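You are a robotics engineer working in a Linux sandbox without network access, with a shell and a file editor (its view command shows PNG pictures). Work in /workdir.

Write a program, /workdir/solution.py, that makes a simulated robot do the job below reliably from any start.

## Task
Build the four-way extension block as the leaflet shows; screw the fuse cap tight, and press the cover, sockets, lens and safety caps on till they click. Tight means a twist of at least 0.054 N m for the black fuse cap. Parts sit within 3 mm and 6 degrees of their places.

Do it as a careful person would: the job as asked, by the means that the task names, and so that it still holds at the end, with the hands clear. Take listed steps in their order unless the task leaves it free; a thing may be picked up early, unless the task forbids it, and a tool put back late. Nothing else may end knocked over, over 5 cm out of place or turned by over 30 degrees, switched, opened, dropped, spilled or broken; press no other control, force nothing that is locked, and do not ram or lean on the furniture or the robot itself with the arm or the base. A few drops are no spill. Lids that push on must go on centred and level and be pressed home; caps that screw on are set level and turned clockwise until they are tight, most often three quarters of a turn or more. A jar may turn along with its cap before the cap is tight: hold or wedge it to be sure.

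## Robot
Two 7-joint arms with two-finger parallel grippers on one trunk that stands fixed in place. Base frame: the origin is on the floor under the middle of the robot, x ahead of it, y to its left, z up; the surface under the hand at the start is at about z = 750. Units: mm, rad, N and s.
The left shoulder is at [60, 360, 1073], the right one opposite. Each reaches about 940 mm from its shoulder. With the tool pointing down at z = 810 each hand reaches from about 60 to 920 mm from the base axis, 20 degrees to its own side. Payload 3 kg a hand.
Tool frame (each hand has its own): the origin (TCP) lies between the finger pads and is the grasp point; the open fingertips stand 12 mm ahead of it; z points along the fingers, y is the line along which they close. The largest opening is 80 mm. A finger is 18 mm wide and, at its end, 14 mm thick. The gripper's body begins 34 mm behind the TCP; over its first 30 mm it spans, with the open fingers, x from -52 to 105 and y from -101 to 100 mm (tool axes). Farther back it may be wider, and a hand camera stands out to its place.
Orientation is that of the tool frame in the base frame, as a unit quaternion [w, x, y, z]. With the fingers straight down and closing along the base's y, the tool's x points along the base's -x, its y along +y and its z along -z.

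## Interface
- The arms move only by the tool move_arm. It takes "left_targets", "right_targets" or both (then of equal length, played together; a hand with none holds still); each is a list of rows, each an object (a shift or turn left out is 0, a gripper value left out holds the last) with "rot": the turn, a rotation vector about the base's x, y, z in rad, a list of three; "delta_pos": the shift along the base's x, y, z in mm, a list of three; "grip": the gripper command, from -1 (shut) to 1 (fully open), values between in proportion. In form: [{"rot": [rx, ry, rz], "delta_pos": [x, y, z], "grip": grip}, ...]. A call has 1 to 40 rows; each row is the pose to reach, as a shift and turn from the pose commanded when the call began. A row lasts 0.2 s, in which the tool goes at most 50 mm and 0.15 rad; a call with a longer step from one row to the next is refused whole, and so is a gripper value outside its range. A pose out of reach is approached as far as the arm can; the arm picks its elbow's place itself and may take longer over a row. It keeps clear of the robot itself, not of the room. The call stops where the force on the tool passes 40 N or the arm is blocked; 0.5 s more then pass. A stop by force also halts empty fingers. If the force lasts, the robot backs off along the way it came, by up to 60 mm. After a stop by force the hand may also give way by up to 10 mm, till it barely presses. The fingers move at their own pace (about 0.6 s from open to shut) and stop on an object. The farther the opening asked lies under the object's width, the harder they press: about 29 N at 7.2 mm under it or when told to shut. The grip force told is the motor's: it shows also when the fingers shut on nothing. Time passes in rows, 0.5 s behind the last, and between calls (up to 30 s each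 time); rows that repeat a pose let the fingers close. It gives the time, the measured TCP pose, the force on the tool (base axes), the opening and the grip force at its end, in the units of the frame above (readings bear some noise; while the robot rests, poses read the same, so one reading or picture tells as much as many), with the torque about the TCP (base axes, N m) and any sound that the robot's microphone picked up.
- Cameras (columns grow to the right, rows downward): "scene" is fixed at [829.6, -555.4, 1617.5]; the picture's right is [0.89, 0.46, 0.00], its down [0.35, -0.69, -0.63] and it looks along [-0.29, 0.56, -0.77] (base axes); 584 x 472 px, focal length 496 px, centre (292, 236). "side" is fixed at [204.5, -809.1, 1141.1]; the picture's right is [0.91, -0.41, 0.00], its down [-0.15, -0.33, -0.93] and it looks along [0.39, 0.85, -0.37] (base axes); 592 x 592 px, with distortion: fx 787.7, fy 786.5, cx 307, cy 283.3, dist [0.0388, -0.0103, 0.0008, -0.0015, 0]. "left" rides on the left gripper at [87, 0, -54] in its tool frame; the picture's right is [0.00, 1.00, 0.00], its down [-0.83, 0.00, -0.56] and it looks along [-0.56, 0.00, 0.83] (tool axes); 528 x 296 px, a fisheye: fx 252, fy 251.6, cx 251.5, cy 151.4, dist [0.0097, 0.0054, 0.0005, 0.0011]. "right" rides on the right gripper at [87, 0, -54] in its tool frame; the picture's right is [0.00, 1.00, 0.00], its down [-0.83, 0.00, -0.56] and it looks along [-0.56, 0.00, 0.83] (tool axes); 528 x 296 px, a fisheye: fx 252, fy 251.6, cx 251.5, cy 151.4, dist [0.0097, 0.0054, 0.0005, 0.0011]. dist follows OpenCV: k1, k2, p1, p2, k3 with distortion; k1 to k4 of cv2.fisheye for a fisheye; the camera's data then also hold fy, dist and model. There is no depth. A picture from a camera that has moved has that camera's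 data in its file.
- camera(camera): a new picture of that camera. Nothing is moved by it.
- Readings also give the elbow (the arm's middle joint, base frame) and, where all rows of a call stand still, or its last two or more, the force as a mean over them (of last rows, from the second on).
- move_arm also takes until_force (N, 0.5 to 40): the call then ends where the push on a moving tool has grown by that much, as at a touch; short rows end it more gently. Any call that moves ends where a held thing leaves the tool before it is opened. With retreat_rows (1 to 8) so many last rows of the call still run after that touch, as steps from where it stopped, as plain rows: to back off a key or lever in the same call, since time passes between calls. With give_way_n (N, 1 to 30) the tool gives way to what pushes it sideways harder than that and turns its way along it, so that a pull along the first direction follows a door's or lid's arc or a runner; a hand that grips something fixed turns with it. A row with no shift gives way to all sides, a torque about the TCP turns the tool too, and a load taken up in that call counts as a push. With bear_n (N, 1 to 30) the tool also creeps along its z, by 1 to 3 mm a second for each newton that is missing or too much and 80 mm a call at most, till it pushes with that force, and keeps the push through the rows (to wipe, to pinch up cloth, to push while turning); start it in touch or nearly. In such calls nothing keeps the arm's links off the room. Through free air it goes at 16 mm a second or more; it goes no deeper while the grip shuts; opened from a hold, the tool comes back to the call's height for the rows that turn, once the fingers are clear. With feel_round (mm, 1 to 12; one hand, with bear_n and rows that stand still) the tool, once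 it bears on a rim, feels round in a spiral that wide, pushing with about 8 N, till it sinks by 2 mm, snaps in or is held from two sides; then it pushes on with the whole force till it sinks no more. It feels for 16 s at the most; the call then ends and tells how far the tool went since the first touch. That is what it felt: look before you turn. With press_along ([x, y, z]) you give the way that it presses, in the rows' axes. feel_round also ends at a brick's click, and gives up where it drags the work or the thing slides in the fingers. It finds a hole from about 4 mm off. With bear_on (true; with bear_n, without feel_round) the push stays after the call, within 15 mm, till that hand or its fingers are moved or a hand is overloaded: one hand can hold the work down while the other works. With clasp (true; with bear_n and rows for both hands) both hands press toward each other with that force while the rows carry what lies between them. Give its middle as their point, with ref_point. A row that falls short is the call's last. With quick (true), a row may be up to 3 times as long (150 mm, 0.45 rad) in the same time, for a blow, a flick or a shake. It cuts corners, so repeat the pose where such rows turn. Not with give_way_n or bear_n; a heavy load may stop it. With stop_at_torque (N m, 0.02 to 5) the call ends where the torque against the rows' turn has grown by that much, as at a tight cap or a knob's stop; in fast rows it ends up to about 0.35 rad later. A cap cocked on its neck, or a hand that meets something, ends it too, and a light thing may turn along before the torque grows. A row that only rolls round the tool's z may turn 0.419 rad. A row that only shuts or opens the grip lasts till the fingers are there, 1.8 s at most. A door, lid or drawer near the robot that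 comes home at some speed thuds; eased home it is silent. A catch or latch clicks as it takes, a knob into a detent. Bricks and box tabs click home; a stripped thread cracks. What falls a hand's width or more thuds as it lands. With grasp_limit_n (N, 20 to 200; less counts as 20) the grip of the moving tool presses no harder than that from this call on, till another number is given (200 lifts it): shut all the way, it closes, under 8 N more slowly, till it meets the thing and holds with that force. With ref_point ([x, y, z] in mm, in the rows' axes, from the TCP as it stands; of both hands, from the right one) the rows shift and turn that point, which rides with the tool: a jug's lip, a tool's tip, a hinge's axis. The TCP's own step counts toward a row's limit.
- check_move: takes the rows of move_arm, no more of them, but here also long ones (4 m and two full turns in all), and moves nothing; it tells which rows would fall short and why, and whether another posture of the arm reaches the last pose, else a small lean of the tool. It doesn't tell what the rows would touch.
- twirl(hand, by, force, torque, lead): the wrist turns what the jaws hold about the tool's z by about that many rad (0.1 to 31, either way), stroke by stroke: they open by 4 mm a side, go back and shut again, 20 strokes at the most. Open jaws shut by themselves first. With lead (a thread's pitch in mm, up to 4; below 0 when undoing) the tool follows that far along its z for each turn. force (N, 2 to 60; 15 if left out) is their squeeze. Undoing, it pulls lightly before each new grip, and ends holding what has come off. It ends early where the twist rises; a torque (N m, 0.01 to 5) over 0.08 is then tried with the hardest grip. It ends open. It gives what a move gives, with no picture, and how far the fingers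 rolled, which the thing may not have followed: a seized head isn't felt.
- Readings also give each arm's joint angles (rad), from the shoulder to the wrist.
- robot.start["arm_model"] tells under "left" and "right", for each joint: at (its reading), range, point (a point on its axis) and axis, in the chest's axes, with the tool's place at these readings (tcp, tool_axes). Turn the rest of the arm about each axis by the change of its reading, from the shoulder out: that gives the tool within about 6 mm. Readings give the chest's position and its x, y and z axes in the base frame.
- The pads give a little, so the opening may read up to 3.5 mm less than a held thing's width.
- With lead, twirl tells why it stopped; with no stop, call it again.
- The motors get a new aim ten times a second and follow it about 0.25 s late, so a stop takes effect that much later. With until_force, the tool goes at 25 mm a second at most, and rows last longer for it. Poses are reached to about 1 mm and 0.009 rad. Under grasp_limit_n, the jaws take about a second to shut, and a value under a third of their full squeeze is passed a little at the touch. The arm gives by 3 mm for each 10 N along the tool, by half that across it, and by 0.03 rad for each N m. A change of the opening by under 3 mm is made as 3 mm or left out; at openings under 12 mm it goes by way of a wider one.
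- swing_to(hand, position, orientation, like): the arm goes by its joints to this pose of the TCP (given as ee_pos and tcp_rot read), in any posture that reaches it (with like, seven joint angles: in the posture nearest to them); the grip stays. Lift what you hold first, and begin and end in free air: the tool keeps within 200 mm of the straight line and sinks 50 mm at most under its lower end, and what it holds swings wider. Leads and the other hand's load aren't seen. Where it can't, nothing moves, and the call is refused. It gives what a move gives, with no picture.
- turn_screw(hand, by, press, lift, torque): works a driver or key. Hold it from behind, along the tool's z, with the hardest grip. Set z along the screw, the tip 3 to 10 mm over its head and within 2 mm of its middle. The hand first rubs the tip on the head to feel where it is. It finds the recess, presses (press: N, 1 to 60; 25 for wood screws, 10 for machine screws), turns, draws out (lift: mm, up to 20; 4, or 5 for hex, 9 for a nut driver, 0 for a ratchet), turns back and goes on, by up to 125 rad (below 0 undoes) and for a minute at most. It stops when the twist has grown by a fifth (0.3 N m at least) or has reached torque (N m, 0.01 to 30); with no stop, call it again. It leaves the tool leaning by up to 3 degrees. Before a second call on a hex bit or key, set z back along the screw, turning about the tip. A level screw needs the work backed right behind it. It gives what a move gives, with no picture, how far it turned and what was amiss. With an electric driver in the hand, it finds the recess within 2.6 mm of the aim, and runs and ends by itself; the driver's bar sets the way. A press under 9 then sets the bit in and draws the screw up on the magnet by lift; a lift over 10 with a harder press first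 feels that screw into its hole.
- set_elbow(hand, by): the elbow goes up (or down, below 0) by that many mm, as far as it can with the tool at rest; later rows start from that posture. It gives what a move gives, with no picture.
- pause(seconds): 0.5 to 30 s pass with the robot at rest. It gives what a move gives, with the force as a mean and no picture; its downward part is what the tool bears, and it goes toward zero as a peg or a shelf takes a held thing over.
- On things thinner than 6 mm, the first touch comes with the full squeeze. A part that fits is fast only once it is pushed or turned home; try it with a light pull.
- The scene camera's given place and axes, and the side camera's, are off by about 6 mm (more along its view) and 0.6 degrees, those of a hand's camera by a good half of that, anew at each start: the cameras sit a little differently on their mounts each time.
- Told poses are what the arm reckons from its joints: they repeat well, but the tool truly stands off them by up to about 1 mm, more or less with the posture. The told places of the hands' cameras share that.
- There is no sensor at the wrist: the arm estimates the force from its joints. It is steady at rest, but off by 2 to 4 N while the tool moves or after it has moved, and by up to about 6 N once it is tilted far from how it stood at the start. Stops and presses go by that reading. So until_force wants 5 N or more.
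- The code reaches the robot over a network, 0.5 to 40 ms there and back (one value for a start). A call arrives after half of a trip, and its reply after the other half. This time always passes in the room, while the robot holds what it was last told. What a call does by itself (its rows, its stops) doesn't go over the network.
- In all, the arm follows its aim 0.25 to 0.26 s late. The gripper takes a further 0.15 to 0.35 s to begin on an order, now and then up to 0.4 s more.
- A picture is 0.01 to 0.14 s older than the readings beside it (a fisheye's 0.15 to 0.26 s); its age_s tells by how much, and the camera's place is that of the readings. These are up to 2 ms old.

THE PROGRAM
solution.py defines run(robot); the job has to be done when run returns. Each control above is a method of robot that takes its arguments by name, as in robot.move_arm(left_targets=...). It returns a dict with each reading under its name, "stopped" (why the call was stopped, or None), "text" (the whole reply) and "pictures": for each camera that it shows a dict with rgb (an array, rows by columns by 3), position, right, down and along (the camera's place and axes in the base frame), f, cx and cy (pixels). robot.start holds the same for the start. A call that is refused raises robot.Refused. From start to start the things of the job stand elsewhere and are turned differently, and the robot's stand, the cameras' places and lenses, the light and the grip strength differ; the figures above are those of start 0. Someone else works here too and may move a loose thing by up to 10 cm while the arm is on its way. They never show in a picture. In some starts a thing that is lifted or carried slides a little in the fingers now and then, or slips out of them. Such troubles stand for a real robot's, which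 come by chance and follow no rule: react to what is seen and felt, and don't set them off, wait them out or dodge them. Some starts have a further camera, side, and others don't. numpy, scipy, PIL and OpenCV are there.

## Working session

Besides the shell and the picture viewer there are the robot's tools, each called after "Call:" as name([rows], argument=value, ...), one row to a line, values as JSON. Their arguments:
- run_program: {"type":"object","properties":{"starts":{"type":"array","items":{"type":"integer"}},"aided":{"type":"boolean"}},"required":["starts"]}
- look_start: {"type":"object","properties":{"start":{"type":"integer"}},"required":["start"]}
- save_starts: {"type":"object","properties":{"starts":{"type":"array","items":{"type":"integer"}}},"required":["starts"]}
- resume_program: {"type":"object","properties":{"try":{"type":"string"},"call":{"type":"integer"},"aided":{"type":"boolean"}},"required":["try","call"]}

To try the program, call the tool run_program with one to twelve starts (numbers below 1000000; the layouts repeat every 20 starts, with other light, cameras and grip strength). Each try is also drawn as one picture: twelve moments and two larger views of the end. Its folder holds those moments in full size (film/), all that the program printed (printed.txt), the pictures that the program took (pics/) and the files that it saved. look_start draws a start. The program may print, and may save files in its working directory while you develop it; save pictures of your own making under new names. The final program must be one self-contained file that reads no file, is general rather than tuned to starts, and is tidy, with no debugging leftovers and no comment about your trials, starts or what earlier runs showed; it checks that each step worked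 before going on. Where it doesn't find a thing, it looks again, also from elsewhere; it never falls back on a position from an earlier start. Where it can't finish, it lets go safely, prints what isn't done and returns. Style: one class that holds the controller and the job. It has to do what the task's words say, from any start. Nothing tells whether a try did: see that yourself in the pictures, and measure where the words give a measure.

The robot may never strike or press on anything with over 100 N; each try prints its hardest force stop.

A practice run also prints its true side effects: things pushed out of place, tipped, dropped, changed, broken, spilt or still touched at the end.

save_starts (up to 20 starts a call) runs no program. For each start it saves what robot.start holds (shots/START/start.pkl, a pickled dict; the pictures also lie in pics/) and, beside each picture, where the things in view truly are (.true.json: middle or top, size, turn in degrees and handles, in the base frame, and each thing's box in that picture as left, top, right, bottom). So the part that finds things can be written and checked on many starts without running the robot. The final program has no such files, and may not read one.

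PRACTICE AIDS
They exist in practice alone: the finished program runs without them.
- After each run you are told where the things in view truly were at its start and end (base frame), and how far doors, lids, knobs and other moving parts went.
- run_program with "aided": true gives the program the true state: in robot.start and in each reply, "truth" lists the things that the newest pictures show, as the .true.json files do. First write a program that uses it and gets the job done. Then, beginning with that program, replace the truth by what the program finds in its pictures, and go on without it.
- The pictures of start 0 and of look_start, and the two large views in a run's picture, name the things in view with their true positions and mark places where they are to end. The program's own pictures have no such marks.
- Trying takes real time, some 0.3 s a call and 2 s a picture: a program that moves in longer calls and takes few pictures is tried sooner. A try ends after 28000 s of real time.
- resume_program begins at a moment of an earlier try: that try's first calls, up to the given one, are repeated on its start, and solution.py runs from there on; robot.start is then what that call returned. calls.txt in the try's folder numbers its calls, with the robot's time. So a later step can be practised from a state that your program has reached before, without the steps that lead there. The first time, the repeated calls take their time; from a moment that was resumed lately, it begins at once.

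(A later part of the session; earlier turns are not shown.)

```bash
cd /workdir && cat src/a_geom.py src/b_kit.py src/c_vision.py
```

```text
"""Builds the four-way extension block in the order of its leaflet.

Every part is a small set of convex solids.  The hand cameras find a part by its colour and
measure its pose by fitting the solids' edges to the picture: on the table, in the fingers and
once more in its place.  Poses are 4 x 4 matrices; units are mm, rad, N and s.
"""
import contextlib
import itertools
from types import SimpleNamespace as Record

import cv2
import numpy as np
from scipy.spatial import ConvexHull
from scipy.spatial.transform import Rotation

DEG = np.pi / 180


# ---------------------------------------------------------------------------------- poses

def shift(x=0.0, y=0.0, z=0.0):
    pose = np.eye(4)
    pose[:3, 3] = x, y, z
    return pose


def spin(x=0.0, y=0.0, z=0.0):
    pose = np.eye(4)
    pose[:3, :3] = cv2.Rodrigues(np.array([x, y, z], float))[0]
    return pose


def inverse(pose):
    return np.linalg.inv(pose)


def carry(pose, points):
    return np.asarray(points, float) @ pose[:3, :3].T + pose[:3, 3]


def nudge(pose, step):
    """The pose shifted by step[:3] and turned by step[3:] about its origin, in the outer axes."""
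    moved = spin(*step[3:]) @ pose
    moved[:3, 3] = pose[:3, 3] + step[:3]
    return moved


def step_between(start, end):
    """The step for which nudge(start, step) is end."""
    turn = Rotation.from_matrix(end[:3, :3] @ start[:3, :3].T).as_rotvec()
    return np.r_[end[:3, 3] - start[:3, 3], turn]


def raised(pose, by):
    return shift(z=by) @ pose


def levelled(pose, z):
    return shift(*pose[:2, 3], z) @ spin(z=np.arctan2(pose[1, 0], pose[0, 0]))


def straight(start, end, stride=40.0):
    """Poses from start (left out) to end, in steps that a row can make."""
    step = step_between(start, end)
    count = int(max(length(step[:3]) / stride, length(step[3:]) / 0.14)) + 1
    return [nudge(start, step * (n + 1) / count) for n in range(count)]


def wrapped(angle, around=0.0):
    return (angle - around + np.pi) % (2 * np.pi) - np.pi + around


def length(vectors):
    return np.linalg.norm(vectors, axis=-1)


def unit(vectors):
    return vectors / np.maximum(length(vectors), 1e-9)[..., None]


def dot(first, second):
    return (first * second).sum(-1)


# --------------------------------------------------------------------------------- shapes

def solid(colour, size, levels, at=(0, 0), radius=0.0):
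    """A convex solid over a rounded rectangle; a level is a height or a (height, inset) pair."""
    count = 1 if radius == 0 else 7 if radius > 4.5 else 4
    corners = []
    for level in levels:
        z, inset = level if isinstance(level, tuple) else (level, 0.0)
        bend = max(radius - inset, 0.0)
        for quarter, signs in enumerate(((1, 1), (-1, 1), (-1, -1), (1, -1))):
            middle = np.add(at, np.multiply(signs, np.divide(size, 2) - inset - bend))
            for angle in (quarter + np.linspace(0, 1, count)) * np.pi / 2:
                corners.append([*(middle + bend * np.array([np.cos(angle), np.sin(angle)])), z])
    return Record(colour=colour, hull=ConvexHull(np.array(corners)), round=2 * radius == max(size) and not any(at))


def disc(colour, diameter, levels, at=(0, 0)):
    return solid(colour, (diameter, diameter), levels, at, diameter / 2)


def inlay(z):
    """The levels of a marking or hole in a face at height z."""
    return z - 1.0, z + 0.02


def shape(*solids, pitch=2.0):
    """Solids with sample points on their edges and faces."""
    edges, faces, planes = [], [], []
    for item in solids:
        hull, colour = item.hull, COLOUR_NAMES.index(item.colour)
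        triangles, normals = hull.points[hull.simplices], hull.equations[:, :3]
        planes.append(np.unique(hull.equations.round(5) + 0.0, axis=0))
        for a, k in itertools.product(range(len(triangles)), range(3)):
            b = hull.neighbors[a, k]
            if b < a or normals[a] @ normals[b] > 0.9999:
                continue
            start, end = np.delete(triangles[a], k, axis=0)
            along, span = unit(end - start), length(end - start)
            inward = [np.cross(along, np.cross(triangles[f].mean(0) - start, along)) for f in (a, b)]
            count = max(1, round(span / pitch))
            edges += [np.r_[start + (end - start) * (i + 0.5) / count, along, normals[a], normals[b],
                            unit(inward[0]), unit(inward[1]), span / count / pitch, colour]
                      for i in range(count)]
        sides = triangles[:, 1:] - triangles[:, :1]
        area = np.cumsum(length(np.cross(sides[:, 0], sides[:, 1])) / 2)
        index = np.arange(max(4, int(area[-1] / (2 * pitch) ** 2))) + 0.5
        which = np.searchsorted(area, index / len(index) * area[-1])
        mix = index[:, None] * [0.7549, 0.5698] % 1
        mix = np.where(mix.sum(1, keepdims=True) > 1, 1 - mix, mix)
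        points = triangles[which, 0] + (mix[:, :, None] * sides[which]).sum(1)
        faces.append(np.c_[points, normals[which], np.full(len(index), colour)])
    edges, faces = np.array(edges), np.vstack(faces)
    body = Record(points=edges[:, :3], tangents=edges[:, 3:6], normals=edges[:, 6:12].reshape(-1, 2, 3),
                  inward=edges[:, 12:18].reshape(-1, 2, 3), weights=edges[:, 18],
                  colours=edges[:, 19].astype(int), planes=np.vstack(planes),
                  starts=np.cumsum([0] + [len(p) for p in planes[:-1]]),
                  corners=np.vstack([s.hull.points[s.hull.vertices] for s in solids]))
    body.low, body.high = body.corners.min(0), body.corners.max(0)
    body.span = body.high - body.low
    body.round = all(item.round for item in solids)
    body.faces = faces[gap_to(body, faces[:, :3] + 0.01 * faces[:, 3:6]) > 0]
    return body


def gap_to(body, points):
    """How far points (in the body's frame) lie outside the body, at least; below 0 inside it."""
    heights = points @ body.planes[:, :3].T + body.planes[:, 3]
    return np.maximum.reduceat(heights, body.starts, axis=1).min(1)


def collide(first, second):
    """Whether two bodies, each given as (body, pose), cut into each other."""
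    for (body, pose), (other, other_pose) in ((first, second), (second, first)):
        points = carry(inverse(pose) @ other_pose, other.points)
        points = points[((points > body.low) & (points < body.high)).all(1)]
        if len(points) and gap_to(body, points).min() < 0:
            return True
    return False


def misfit(body, pose, other_pose):
    """How far the body's corners lie apart at two poses, at most."""
    return length(carry(pose, body.corners) - carry(other_pose, body.corners)).max()


def hidden(body, pose, points):
    """Which points the body hides from an eye at the origin."""
    back = inverse(pose)
    near = carry(back, points - 0.35 * unit(points))
    height = near @ body.planes[:, :3].T + body.planes[:, 3] + 0.03
    rate = (back[:3, 3] - near) @ body.planes[:, :3].T
    rate[np.abs(rate) < 1e-9] = 1e-9
    crossing = -height / rate
    enter = np.maximum.reduceat(np.where(rate < 0, crossing, 0), body.starts, axis=1)
    leave = np.minimum.reduceat(np.where(rate > 0, crossing, 1), body.starts, axis=1)
    return (np.maximum(enter, 0) < np.minimum(leave, 1)).any(1)


# ------------------------------------------------------------------------------------ kit
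# A part's frame has its origin under its middle, z up and y along the block, toward the inlet.

# A colour runs between two hues (log red/green, log blue/green), with some slack and a range of brightness.
COLOURS = {"white": ((-0.01, -0.04), (0.03, -0.08), 0.07, (40, 400)),
           "grey": ((-0.05, 0.01), (-0.03, 0.05), 0.05, (25, 145)),
           "black": ((-0.13, -0.08), (0.08, -0.07), 0.12, (0, 52)),
           "hole": ((-0.05, 0.02), (0.02, -0.05), 0.15, (0, 50)),
           "red": ((0.6, -0.09), (1.35, -0.36), 0.2, (12, 140)),
           "orange": ((0.46, -0.7), (0.57, -1.5), 0.09, (25, 170)),
           "yellow": ((0.14, -0.7), (0.22, -1.6), 0.07, (25, 220)),
           "wood": ((0.2, -0.3), (0.28, -0.43), 0.08, (12, 110)),
           "brass": ((0.13, -0.55), (0.27, -0.95), 0.15, (15, 250)),
           "brown": ((0.33, -0.31), (0.43, -0.42), 0.08, (10, 90)),
           "green": ((-0.45, -0.42), (-1.03, -0.78), 0.18, (12, 140)),
           "blue": ((-0.3, 0.35), (-0.68, 0.64), 0.18, (15, 160)),
           "steel": ((-0.11, -0.09), (0.03, -0.03), 0.08, (35, 240)),
           "sand": ((-0.06, -0.13), (0.12, -0.22), 0.07, (35, 160)),
           "mat": ((-0.23, -0.08), (-0.19, -0.08), 0.045, (35, 140)),
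           "sheen": ((-0.03, -0.02), (0.02, 0.01), 0.05, (45, 90)),
           "gleam": ((0.0, 0.0), (0.1, -0.5), 0.12, (190, 500)),
           "window": None}
GLARES = {"black": "sheen", "brass": "gleam"}
MAT_RGB = (70, 90, 82)
COLOUR_NAMES = list(COLOURS)
UNDERSIDE = -0.02, 1.0
WINDOWS = (-128, -28, -78, 22)
TABLE_Z = 750
BOARD_THICKNESS = 12
DOWN = np.diag([-1.0, 1.0, -1.0, 1.0])
MOUNT = shift(86.5, 0, -53.5) @ spin(y=-np.arctan2(87, 128)) @ spin(z=np.pi / 2)


def base_shape():
    solids = [solid("white", (58, 330), (0, 3), radius=7.5), solid("white", (44, 2.5), (0, 15.8), (0, -163.75)),
              solid("white", (32.1, 26.1), (2, 11.8), (0, 120)), solid("window", (28.5, 22.5), inlay(11.8), (0, 120)),
              solid("white", (33.8, 2), (2, 11.6), (0, 141.4)),
              disc("black", 14.3, (2, 32.7), (0, 64)), disc("hole", 8.6, inlay(32.7), (0, 64))]
    for side in (1, -1):
        solids += [solid("white", (2.5, 316), (0, 15.8), (side * 27.75, 0)),
                   solid("white", (7.4, 2.5), (0, 15.8), (side * 18.3, 163.75)),
                   solid("white", (2.2, 21), (2, 11.6), (side * 15.8, 152)),
                   solid("white", (44, 3), (2, 10.8), (0, side * 97.15 - 53))]
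        solids += [solid("white", (5.4, 4), (2, 11.3), (x, side * 88.25 - 53)) for x in (7.5, -7.5)]
    return shape(*solids, pitch=3)


def cover_shape():
    return shape(solid("white", (58, 330), (0, 15), radius=7.5), solid("window", (27.2, 21.1), inlay(15), (0, 120)),
                 disc("window", 7.6, inlay(15), (0, 92)), disc("window", 15.7, inlay(15), (0, 64)),
                 *[solid("window", (43, 37), inlay(15), (0, y)) for y in WINDOWS], pitch=3)


def mark(colour, point, size, hole=False):
    """What gives a part away in a picture: a blob of a colour, or a hole in that colour."""
    return Record(colour=colour, point=np.array(point, float), size=size, hole=hole)


def grips(across, width, floor, at=(0, 0), cost=0.0, sideways=(), tilts=range(-21, 50, 7), exact=True):
    """Ways to pinch a part across its x or y with the fingertips no lower than floor: the tool's pose in
    the part's frame at several tilts and shifts sideways.  A grip that is not exact only fetches the part."""
    return [Record(frame=shift(*at, floor) @ spin(z=(across == "x") * np.pi / 2 + flip)
                   @ shift(side, 0, 12 * np.cos(tilt) + 9.5 * abs(np.sin(tilt))) @ spin(y=tilt) @ DOWN,
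                   width=width, aside=abs(side), exact=exact and abs(side) < 7,
                   cost=cost + abs(side) / 10 + (tilt / 0.35) ** 2 * (1 + (tilt < 0)))
            for flip in (0, np.pi) for side in (0, *sideways, *np.negative(sideways)) for tilt in np.radians(tilts)]


def holds(across, width, depth, frame=spin(y=np.pi)):
    """Ways to pinch a fallen part that leave its top free: so deep past the origin of a frame, against its z."""
    return [Record(frame=frame @ grip.frame, width=width, cost=grip.aside / 10)
            for grip in grips(across, width, -depth, sideways=(3.2, 6.4, 9.6), tilts=range(-90, 91, 15))]


def stance(body, sign, tilt=(0, 0), height=0.0):
    """A way in which a loose part shows: its shape, its mark and its pose over the ground."""
    rest = spin(*np.radians(tilt))
    return Record(body=body, mark=sign, rest=raised(rest, height - carry(rest, body.corners)[:, 2].min()))


def part(name, body, sign, turns=1, travel=9, slack=1.5, clicks=False, pinches=(), perch=None, housed=(),
         tippy=False, falls=(), fallen_sign=None, fallen_pinches=()):
    """A kind of part.  It looks the same at so many turns about z, sinks by travel into its place (less
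    slack under a light push), and may wait in a holder: perch above the mat, or in the stances housed.
    After a fall it may lie tilted about x and y by one of the pairs of degrees in falls."""
    return Record(name=name, body=body, turns=turns, travel=travel, slack=slack, clicks=clicks, tippy=tippy,
                  grips=sorted(pinches, key=lambda grip: grip.cost), holds=fallen_pinches,
                  stances=housed or [stance(body, sign, height=z) for z in (perch, 0) if z is not None],
                  falls=[stance(body, fallen_sign if fallen_sign and length(tilt) > 30 else sign, tilt)
                         for tilt in falls])


def like_poses(kind, pose):
    return [pose @ spin(z=2 * np.pi * n / kind.turns) for n in range(kind.turns)]


def rail(colour, y):
    body = shape(solid(colour, (9.5, 15.7), (0, 19.3), (0, y)), solid("brass", (6, 190), (0, 3)),
                 *[solid("brass", (4.1, 8.2), (2, 11.5), (0, clip)) for clip in (-75, -25, 25, 75)])
    strip = [hold for place in {-50, 0, 50} - {y} for side in (1, -1)
             for hold in holds("x", 3, 2.5, shift(0, place, 1.5) @ spin(y=side * np.pi / 2))]
    return part(colour + " rail", body, mark(colour, (0, y, 14), 14), turns=1 if y else 2,
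                pinches=grips("y", 16, 12.5, (0, y)), perch=6, falls=[(7, 0), (-7, 0), (0, 90), (0, -90)],
                fallen_sign=mark(colour, (0, y, 10), 16), fallen_pinches=strip)


ROUND = 24
FUSE_SOLIDS = disc("steel", 6.2, (0, 6.5)), disc("sand", 5.7, (6.5, 25.5)), disc("steel", 6.2, (25.5, 32))
BASE = part("base", base_shape(), mark("black", (0, 64, 22), 17))
INLET = part(
    "inlet", shape(solid("black", (28, 20), (0, 22.6)), solid("window", (20.6, 2), (5, 17.2), (0, 9.02)),
                   *[disc("brass", 3.2, (21, 23.4), (x, -5)) for x in (-8, 0, 8)], pitch=1.5),
    mark("black", (0, 0, 3), 26), travel=13, slack=2, pinches=grips("x", 28, 14.3) + grips("y", 20, 11, cost=0.5),
    falls=[(90, 0), (-90, 0), (0, 90), (0, -90), (180, 0)], fallen_sign=mark("black", (0, 0, 11), 26),
    fallen_pinches=holds("x", 28, 11.5) + holds("y", 20, 11.5))
SWITCH = part(
    "switch", shape(solid("black", (25.2, 18.3), (0, 30)), solid("red", (19.9, 14), (30, (34, 0.25)), radius=2),
                    pitch=1.5),
    mark("red", (0, 0, 33), 18), turns=2, slack=3, pinches=grips("x", 26, 16) + grips("y", 20, 24, cost=1.5),
    falls=[(90, 0), (0, 90), (180, 0)], fallen_sign=mark("black", (0, 0, 15), 28),
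    fallen_pinches=holds("x", 26, 13) + holds("y", 20, 13))
BROWN, GREEN, BLUE = rail("brown", 50), rail("green", 0), rail("blue", -50)
COVER = part(
    "cover", cover_shape(), mark("white", (0, 64, 15), 16, hole=True), slack=2.5, clicks=True,
    pinches=grips("x", 58, 3, sideways=(50,)) + grips("y", 13, 9, (0, -3), cost=1)
    + [grip for y, bar in ((-53, 13), (-103, 13), (-155.75, 18.5), (147.75, 34.5))
< truncated lines 309-403 >
...h(across), 1e-9)[..., None]
        angle = np.arctan2(radius, depth)
        square = angle ** 2
        flat = across / radius * angle * (1 + square * (k[0] + square * (k[1] + square * (k[2] + square * k[3]))))
    else:
        x, y = np.moveaxis(np.clip(across / np.maximum(depth, 1e-3), -1.5, 1.5), -1, 0)
        square = x * x + y * y
        gain = 1 + square * (k[0] + square * (k[1] + square * k[4]))
        flat = np.stack([x * gain + 2 * k[2] * x * y + k[3] * (square + 2 * x * x),
                         y * gain + 2 * k[3] * x * y + k[2] * (square + 2 * y * y)], -1)
    return flat * (lens["f"], lens.get("fy", lens["f"])) + (lens["cx"], lens["cy"])


def pixels_at(image, pixels):
    """The image's values at pixels of any leading shape; 0 outside it."""
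    flat = np.asarray(pixels, np.float32).reshape(-1, 2)
    padded = np.pad(flat, ((0, 1024 - len(flat) % 1024), (0, 0))).reshape(-1, 1024, 2)
    values = cv2.remap(image, padded, None, cv2.INTER_LINEAR).reshape(-1, *image.shape[2:])
    return values[:len(flat)].reshape(pixels.shape[:-1] + image.shape[2:])


def in_sight(view, points, screens):
    """Which points (camera frame) lie in the picture, with no screen (body, pose) before them."""
    pixels = project(view.lens, points)
    seen = (points[..., 2] > 0) & (pixels_at(view.valid, pixels) > 0.99)
    for body, pose in screens:
        if seen.any():
            seen[seen] = ~hidden(body, pose, points[seen])
    return seen


def visible_edges(view, body, pose, screens=()):
    """The edge samples that the view shows of a body at a pose in the camera's frame."""
    points = carry(pose, body.points)
    normals = body.normals @ pose[:3, :3].T
    facing = -dot(normals, unit(points)[:, None])
    outline = (facing[:, 0] > 0) != (facing[:, 1] > 0)
    crease = (facing > 0.12).all(1) & (dot(normals[:, 0], normals[:, 1]) < 0.6)
    index = np.flatnonzero(outline | crease)
    index = index[in_sight(view, points[index], [(body, pose), *screens])]
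    points, outline = points[index], outline[index]
    face = np.where(outline, facing[index].argmax(1), (normals[index] @ view.eye[2, :3]).argmax(1))
    pixels = project(view.lens, points)
    along = project(view.lens, points + 0.1 * body.tangents[index] @ pose[:3, :3].T) - pixels
    inward = np.where(outline[:, None], -unit(body.normals[index].sum(1)), 0) * 0.2 + body.inward[index, face]
    inward = project(view.lens, points + 0.1 * inward @ pose[:3, :3].T) - pixels
    across = unit(along[:, ::-1] * (1, -1))
    across *= np.where(dot(across, inward) > 0, -1, 1)[:, None]
    weights = body.weights[index] * np.minimum(length(along) / 0.15, 1) * np.where(outline, 1, 0.5)
    return Record(index=index, points=body.points[index], pixels=pixels, across=across, weights=weights,
                  outline=outline, colours=body.colours[index])


def edge_strength(edges, outward, level):
    """How well colour steps (outward, on a mean level) suit their edges: white is the brighter
    side of its edges, a hole the darker one, and black the darker side of its outline."""
    names = np.array(COLOUR_NAMES)[edges.colours]
    sign = 1.0 * ((names == "hole") | (names == "window") | (names == "black") & edges.outline) - (names == "white")
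    size = length(outward) / (level + 25)
    return np.where(sign[:, None] * outward.sum(-1) >= 0, size, 0)


def match_edges(view, edges, reach):
    """For each edge sample, the offset across it of the best step in the picture, and its strength."""
    offsets = np.arange(-reach - 1.5, reach + 1.6, 0.5)
    sideways = edges.across[:, ::-1] * (1, -1)
    spots = edges.pixels[:, None] + offsets[:, None] * edges.across[:, None]
    profile = np.mean([pixels_at(view.image, spots + s * sideways[:, None]) for s in (-1.2, 0, 1.2)], 0)
    outward = profile[:, 4:] - profile[:, :-4] + profile[:, 3:-1] - profile[:, 1:-3]
    strength = edge_strength(edges, outward, profile.mean((1, 2))[:, None])
    before, middle, after = strength[:, :-2], strength[:, 1:-1], strength[:, 2:]
    peaks = np.where((middle >= before) & (middle > after), middle, 0)
    best = (np.sqrt(peaks) * np.exp(-0.7 * (offsets[3:-3] / reach) ** 2)).argmax(1)
    pick = np.arange(len(best)), best
    bend = np.minimum(before[pick] - 2 * middle[pick] + after[pick], -1e-6)
    fine = np.clip(0.25 * (before[pick] - after[pick]) / bend, -0.25, 0.25)
    return offsets[3:-3][best] + fine, peaks[pick]


def fit_edges(sights, place, spread, reaches=(4, 3, 2, 2)):
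    """Finds the unknowns, expected within spread of 0, that lay bodies' edges on the pictures.

    sights lists (view, body, screens); place(unknowns) gives each body's pose in its camera."""
    spread = np.asarray(spread, float)
    scaled = np.zeros(len(spread))
    for reach in reaches:
        poses = place(scaled * spread)
        trials = [place((scaled + 1e-3 * axis) * spread) for axis in np.eye(len(spread))]
        slopes, misses, weights, trusts = [], [], [], []
        for n, (view, body, screens) in enumerate(sights):
            edges = visible_edges(view, body, poses[n], screens)
            offsets, strength = match_edges(view, edges, reach)
            moved = project(view.lens, np.array([carry(trial[n], edges.points) for trial in trials]))
            slopes.append(dot(moved - edges.pixels, edges.across).T / 1e-3)
            misses.append(offsets)
            weights.append(edges.weights)
            trusts.append(np.clip((strength - 0.08) / 0.25, 0, 1))
        slopes, misses, weights, trusts = map(np.concatenate, (slopes, misses, weights, trusts))
        change = np.zeros(len(spread))
        for width in np.geomspace(reach / 2, 0.5, 5):
            rest = misses - slopes @ change
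            weighted = slopes.T * (weights * trusts / (1 + (rest / width) ** 2) ** 2 / 0.6 ** 2)
            normal = weighted @ slopes + np.eye(len(spread))
            change = np.linalg.solve(normal, weighted @ misses - scaled)
        scaled += change
    close = np.exp(-0.5 * ((misses - slopes @ change) / 0.8) ** 2)
    return Record(unknowns=scaled * spread, doubt=np.sqrt(np.diag(np.linalg.inv(normal))) * spread,
                  support=weights.sum(), quality=(weights * trusts * close).sum() / max(weights.sum(), 1.0))


def sight(view, body, others=()):
    """What fit_edges needs of a body in a view; the fingers and others (body, pose) may hide it."""
    back = inverse(view.eye)
    return view, body, [(screen, back @ pose) for screen, pose in [*view.screens, *others]]


def likeness(values, colour):
    """How likely, from 0 to 1, balanced pixels show a colour in some light or shade."""
    first, last, slack, brightness = COLOURS[colour]
    logs, level, streak = np.log(values + 10), values.mean(-1), np.subtract(last, first)
    hue = logs[..., ::2] - logs[..., 1:2] - first
    off_hue = length(hue - np.clip(hue @ streak / (streak @ streak), 0, 1)[..., None] * streak) / slack
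    off_level = np.log((level + 10) / (np.clip(level, *brightness) + 10)) / 0.18
    match = 1 / (1 + off_hue ** 4 + off_level ** 4)
    if colour in GLARES:
        match = np.maximum(match, 0.5 * likeness(values, GLARES[colour]))
    return match * (1 - 0.8 * likeness(values, "mat")) if colour == "black" else match


def colour_score(view, points, colours, seen):
    """How well the picture bears out the colours of the seen face points (last axis but one)."""
    values = pixels_at(view.image, project(view.lens, points)) * view.gain
    total = weight = 0.0
    for colour in set(colours.astype(int)) - {COLOUR_NAMES.index("window")}:
        mine = colours == colour
        count = seen[..., mine].sum(-1)
        hits = (likeness(values[..., mine, :], COLOUR_NAMES[colour]) * seen[..., mine]).sum(-1)
        total, weight = total + hits / np.maximum(count, 1) ** 0.6, weight + count ** 0.4
    return total / np.maximum(weight, 1)


def colour_match(view, body, screens, pose):
    """The colour score of a body at a pose in the camera's frame."""
    points = carry(pose, body.faces[:, :3])
    return colour_score(view, points, body.faces[:, 6], in_sight(view, points, [(body, pose), *screens]))


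def measure(views, body, pose, spread, others=(), frame=None, reaches=(4, 3, 2, 2)):
    """The body's pose near the given one, with a score from 0 to 1 for how well the views show it.

    spread is the expected error along and about the axes of frame (else of the body's middle)."""
    frame = shift(*carry(pose, (body.low + body.high) / 2)) if frame is None else frame
    if body.round and abs(pose[:3, 2] @ frame[:3, 2]) > 0.9:
        spread = (*spread[:5], 1e-4)
    sights = [sight(view, body, others) for view in views]
    backs = [inverse(view.eye) for view in views]
    within = inverse(frame) @ pose

    def place(step):
        return frame @ nudge(np.eye(4), step) @ within

    fit = fit_edges(sights, lambda step: [back @ place(step) for back in backs], spread, reaches)
    pose = place(fit.unknowns)
    colour = np.mean([colour_match(*seen, back @ pose) for seen, back in zip(sights, backs)])
    return Record(body=body, pose=pose, support=fit.support, score=fit.quality * colour * min(1, fit.support / 8))


def clearest(found):
    return max(found, key=lambda item: item.score)


def unless_beaten(expected, rivals, margin=1.25):
    """The expected finding, or the clearest rival if that is clearer by the margin."""
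    rival = clearest([expected, *rivals])
    return rival if rival.score > margin * expected.score + 0.03 else expected


def levels_near(ground, place):
    return {ground(place[:2] + aside) for aside in itertools.product((-18, 18), repeat=2)}


def spots_of(view, sign, centre, radius):
    """Places like a mark in the level plane round centre, the likeliest first."""
    ticks = np.arange(-radius - sign.size, radius + sign.size, sign.size / 4)
    grid = np.stack([*np.meshgrid(ticks, ticks), np.zeros((len(ticks),) * 2)], -1) + centre
    points = carry(inverse(view.eye), grid)
    inner = cv2.GaussianBlur(pixels_at(view.image, project(view.lens, points)), (0, 0), 0.7) * view.gain
    ring = np.array([np.roll(inner, offset, (0, 1))
                     for offset in ((4, 0), (3, 3), (0, 4), (-3, 3), (-4, 0), (-3, -3), (0, -4), (3, -3))])
    blob = np.minimum(length(ring - inner), length((ring + np.roll(ring, 4, 0)) / 2 - inner))
    steps = length(ring) - length(inner) if sign.hole else blob
    contrast = np.sort(steps / (length(ring) + length(inner) + 30), axis=0)[:4].mean(0)
    rating = cv2.GaussianBlur(contrast * likeness(np.median(ring, 0) if sign.hole else inner, sign.colour), (0, 0), 1.2)
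    peaks = (rating == cv2.dilate(rating, np.ones((7, 7)))) & (rating > 0.02) & (length(grid - centre) < radius)
    peaks[peaks] = in_sight(view, points[peaks], sight(view, None)[2])
    return grid[peaks][np.argsort(-rating[peaks])]


def likely_poses(view, way, spot):
    """Turns a part in a stance about its mark, held near spot; gives the poses, the likeliest first."""
    body, offset = way.body, carry(way.rest, way.mark.point)
    count = int(np.clip(2 * length((carry(way.rest, body.corners) - offset)[:, :2]).max(), 36, 240))
    yaws = np.arange(count) * 2 * np.pi / count if not body.round or abs(way.rest[2, 2]) < 0.99 else [0]
    poses = np.array([shift(*spot) @ spin(z=yaw) @ shift(*-offset) @ way.rest for yaw in yaws])
    back, faces = inverse(view.eye), body.faces[::1 + len(body.faces) // 1000]
    points = np.array([carry(back @ pose, faces[:, :3]) for pose in poses])
    seen = dot(faces[:, 3:6] @ (back @ poses)[:, :3, :3].transpose(0, 2, 1), unit(points)) < -0.3
    seen &= in_sight(view, points, [])
    colours = colour_score(view, points, faces[:, 6], seen)
    ticks = np.linspace(-3, 3, 7) if body.span.max() > BROAD else np.linspace(-0.45, 0.45, 17) * way.mark.size
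    slips = np.array([(x, y, 0) for x in ticks for y in ticks])
    rated = []
    for n in np.argsort(-colours)[:max(36, count // 4) if colours.max() > 0.25 else 0]:
        edges = visible_edges(view, body, back @ poses[n])
        pixels = project(view.lens, carry(back, carry(poses[n], edges.points)[:, None] + slips))
        outside, inside = (pixels_at(view.image, pixels + side * edges.across[:, None]) for side in (1.5, -1.5))
        strength = np.minimum(edge_strength(edges, outside - inside, (outside + inside).mean(-1) / 2), 0.35)
        fits = edges.weights @ strength / max(edges.weights.sum(), 4)
        best = np.argsort(-fits)[:5]
        fits = fits[best] * colour_score(view, points[n] + slips[best, None] @ view.eye[:3, :3], faces[:, 6], seen[n])
        rated.append((fits.max(), shift(*slips[best[fits.argmax()]]) @ poses[n]))
    return [pose for _, pose in sorted(rated, key=lambda pair: -pair[0])]


def search(view, stances, ground, centre, radius, others=(), tries=4):
    """Parts that the view shows in one of the stances within radius of centre (x, y), the clearest first.

    ground(place) gives the height of the surface; marks on others (body, pose) are passed over."""
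    eye, back, found = view.eye[:3, 3], inverse(view.eye), []
    for way in stances:
        height = carry(way.rest, way.mark.point)[2]
        spots = spots_of(view, way.mark, np.r_[centre, ground(centre) + height], radius)[:50]
        spots = spots[in_sight(view, carry(back, spots + 20 * unit(spots - eye)), sight(view, None, others)[2])]
        for spot in spots[:tries]:
            for level in levels_near(ground, spot):
                place = eye + (spot - eye) * (level + height - eye[2]) / (spot[2] - eye[2])
                fits = [measure([view], way.body, pose, FLAT, others) for pose in likely_poses(view, way, place)[:4]]
                found += [item for item in fits if ground(middle(item)[:2]) == level]
    return apart(item for item in found
                 if item.score > FAINT and all(share_in(item, *other) < 0.25 for other in others))


def stances_near(item):
    """The stances that come nearest to how a loose part is tilted."""
    ways = item.kind.stances + item.kind.falls
    upness = [(item.pose @ inverse(way.rest))[2, 2] for way in ways]
    return [way for way, up in zip(ways, upness) if up > max(upness) - 1e-3]


def middle(item):
    return carry(item.pose, (item.body.low + item.body.high) / 2)


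def share_in(item, body, pose):
    """The share of a finding that lies in a body, or nearly so."""
    return np.mean(gap_to(body, carry(inverse(pose) @ item.pose, item.body.faces[::3, :3])) < 2)


def overlap(first, second):
    """Whether two findings take up much of the same room."""
    return max(share_in(first, second.body, second.pose), share_in(second, first.body, first.pose)) > 0.3


def apart(found):
    """The findings, the clearest first, without those that overlap a clearer one."""
    kept = []
    for item in sorted(found, key=lambda item: -item.score):
        if item.score > FAINT and not any(overlap(item, other) for other in kept):
            kept.append(item)
    return kept
```

```bash
cd /workdir && sed -n 124,185p src/b_kit.py; sed -n 1,40p src/c_vision.py
```

```text
    "cover", cover_shape(), mark("white", (0, 64, 15), 16, hole=True), slack=2.5, clicks=True,
    pinches=grips("x", 58, 3, sideways=(50,)) + grips("y", 13, 9, (0, -3), cost=1)
    + [grip for y, bar in ((-53, 13), (-103, 13), (-155.75, 18.5), (147.75, 34.5))
       for grip in grips("y", bar, 5, (0, y), cost=abs(y) / 20, exact=False)],
    falls=[(7, 0), (0, 15), (0, -15), (0, 30), (0, -30)])
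FUSE = part(
    "fuse", shape(*FUSE_SOLIDS, pitch=1), mark("sand", (0, 0, 20), 8), ROUND, travel=19, slack=5,
    pinches=grips("y", 6, 22), tippy=True, falls=[(0, 0), (90, 0)], fallen_pinches=holds("y", 6, 17),
    housed=[stance(shape(*FUSE_SOLIDS, disc("wood", 17, (0, 13)), pitch=1.5), mark("wood", (0, 0, 8), 17))])
FUSE_CAP = part(
    "fuse cap", shape(disc("black", 20.4, ((0, 0.7), 3, 13.5, (17, 0.7))), disc("hole", 8.5, UNDERSIDE), pitch=1.5),
    mark("black", (0, 0, 6), 21), ROUND, travel=13, slack=8.5, pinches=grips("y", 21, 5),
    falls=[(90, 0), (180, 0)], fallen_sign=mark("black", (0, 0, 10), 21), fallen_pinches=holds("y", 21, 12))
LENS = part(
    "lens", shape(disc("orange", 5.4, ((0, 0.5), 2, 6)), disc("orange", 12.7, (5.6, 12.8, (16, 1.1), (17.8, 2.9))),
                  pitch=1),
    mark("orange", (0, 0, 13), 13), ROUND, travel=6, slack=2.8, clicks=True, perch=6,
    pinches=grips("x", 13, 9, sideways=(4,)), tippy=True, falls=[(55, 0), (90, 0), (180, 0)],
    fallen_sign=mark("orange", (0, 0, 11), 13), fallen_pinches=holds("y", 6, 4.8))
SOCKET = part(
    "socket", shape(solid("grey", (40.6, 34.6), ((0, 0.4), 1, 6.5)),
                    solid("grey", (47.9, 41.9), ((5.9, 0.7), 6.6, 13.4, (14, 0.6)), radius=4),
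                    disc("window", 37.8, (13, 14.005)),
                    *[disc("hole", 5.8, face, (x, 0)) for x in (-9.5, 9.5) for face in (inlay(14), UNDERSIDE)],
                    pitch=1.5),
    mark("grey", (9.5, 0, 14), 6, hole=True), turns=2, travel=6, slack=2.4, clicks=True,
    pinches=grips("x", 48, 7.5, sideways=(7, 13)) + grips("y", 42, 7.5, sideways=(8, 16)),
    falls=[(25, 0), (0, 25), (180, 0), (155, 0), (0, 155)], fallen_sign=mark("grey", (9.5, 0, 0), 6, hole=True),
    fallen_pinches=holds("x", 48, 12.5) + holds("y", 42, 12.5))
SAFETY_CAP = part(
    "safety cap", shape(disc("yellow", 33, (9.6, 12.3)),
                        solid("yellow", (24, 11.8), (12, 21.3, (22.3, 0.9)), radius=1.5),
                        *[disc("yellow", 4.2, ((0, 0.6), 2, 10), (x, 0)) for x in (-9.5, 9.5)], pitch=1.5),
    mark("yellow", (0, 0, 15), 30), turns=2, travel=10, slack=6, clicks=True, perch=3,
    pinches=grips("y", 11.5, 15) + grips("x", 24, 15, cost=1.5), tippy=True,
    falls=[(34, 0), (134, 0), (180, 0)], fallen_sign=mark("yellow", (0, 0, 12), 30),
    fallen_pinches=holds("x", 23.5, 8.5))

LEAFLET = [(INLET, shift(0, 153, 3)), (SWITCH, shift(0, 120, 3)),
           (BROWN, shift(-15, -53, 3)), (GREEN, shift(0, -53, 3)), (BLUE, shift(15, -53, 3)),
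           (COVER, shift(0, 0, 16)), (FUSE, shift(0, 64, 14)), (FUSE_CAP, shift(0, 64, 33.3)), (LENS, shift(0, 92, 25)),
           *[(SOCKET, shift(0, y, 25)) for y in WINDOWS], *[(SAFETY_CAP, shift(0, y, 29)) for y in (-78, -128)]]

FINGER = shape(solid("black", (20, 16), (-9, 11), (0, 7)), solid("white", (23, 24), (-45, -7), (0, 16)), pitch=5)
FINGER_ROOM = shape(solid("black", (20, 18), (-9, 12), (0, 9.5)), solid("white", (24, 30), (-45, -9), (0, 17)))
OPEN_PADS = shape(*[solid("black", (18.95, 8.86), (-5.2, 8.9), (0, y)) for y in (-44.43, 44.43)], pitch=1)
OPEN_PADS.weights *= np.abs(OPEN_PADS.points[:, 1]) > 42
PALM = shape(solid("white", (72, 210), (-110, -29)), solid("black", (30, 50), (-100, -44), (-42, 0)),
             solid("black", (56, 42), (-105, -41), (97, 0)), disc("white", 110, (-260, -105)), pitch=5)
BOARD = shape(solid("mat", (335, 900), (-BOARD_THICKNESS, 0), (57.5, 0)), solid("wood", (82, 354), (0, 6)), pitch=6)
# Out of bounds for the hand: the table, the leaflet's stand and the room beside the board.
SURROUNDINGS = shape(solid("white", (1200, 1400), (-100, -BOARD_THICKNESS)),
                     *[solid("white", (300, 490), (-BOARD_THICKNESS, z), (380 + 0.55 * z, 0))
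                       for z in range(30, 331, 50)],
                     *[solid("white", (1200, 200), (-BOARD_THICKNESS, 500), (0, y)) for y in (-660, 660)], pitch=40)


def hand_bodies(tool, width):
    """The room that the hand needs to close on a width, or to let go of it, as (body, pose)."""
    return [(PALM, tool), *[(FINGER_ROOM, tool @ spin(z=turn) @ shift(y=width / 2)) for turn in (0, np.pi)]]


# --------------------------------------------------------------------------------- vision

CLEAR, FAINT = 0.3, 0.15
FLAT = (4, 4, 0.01, 1e-4, 1e-4, 0.15)
FREE = (5, 5, 5, 0.15, 0.15, 0.15)
ASKEW = (5, 5, 5, 0.3, 0.3, 0.3)
WIDE = (7, 5, 4, 3, 2, 2)
BROAD = 40


def view_of(picture):
    """A picture made ready for measuring, with its camera where the picture tells."""
    eye = shift(*picture["position"])
    eye[:3, :3] = Rotation.from_matrix(np.c_[picture["right"], picture["down"], picture["along"]]).as_matrix()
    image = cv2.GaussianBlur(picture["rgb"].astype(np.float32), (0, 0), 0.6)
    valid = np.zeros(image.shape[:2], np.float32)
    valid[4:-4, 4:-4] = 1
    if picture.get("model") == "fisheye":
        rows, columns = np.indices(valid.shape)
        valid[np.hypot(columns - picture["cx"], rows - picture["cy"]) > 1.06 * picture["f"]] = 0
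    return Record(lens=picture, eye=eye, image=image, valid=valid, gain=np.ones(3), screens=[])


def white_balance(view):
    """The gains that give the green mat in a view its known colour."""
    values = view.image[view.valid > 0]
    green = values[(values[:, 1] > 1.04 * values[:, ::2].max(1)) & (values[:, 1] > 30)]
    return np.divide(MAT_RGB, np.median(green, 0)) if len(green) > 500 else np.ones(3)


def project(lens, points):
    """Pixels of points given in the camera's frame."""
    k = lens.get("dist", np.zeros(5))
    across, depth = points[..., :2], points[..., 2:]
    if lens.get("model") == "fisheye":
        radius = np.maximum(length(across), 1e-9)[..., None]
        angle = np.arctan2(radius, depth)
        square = angle ** 2
        flat = across / radius * angle * (1 + square * (k[0] + square * (k[1] + square * (k[2] + square * k[3]))))
    else:
```

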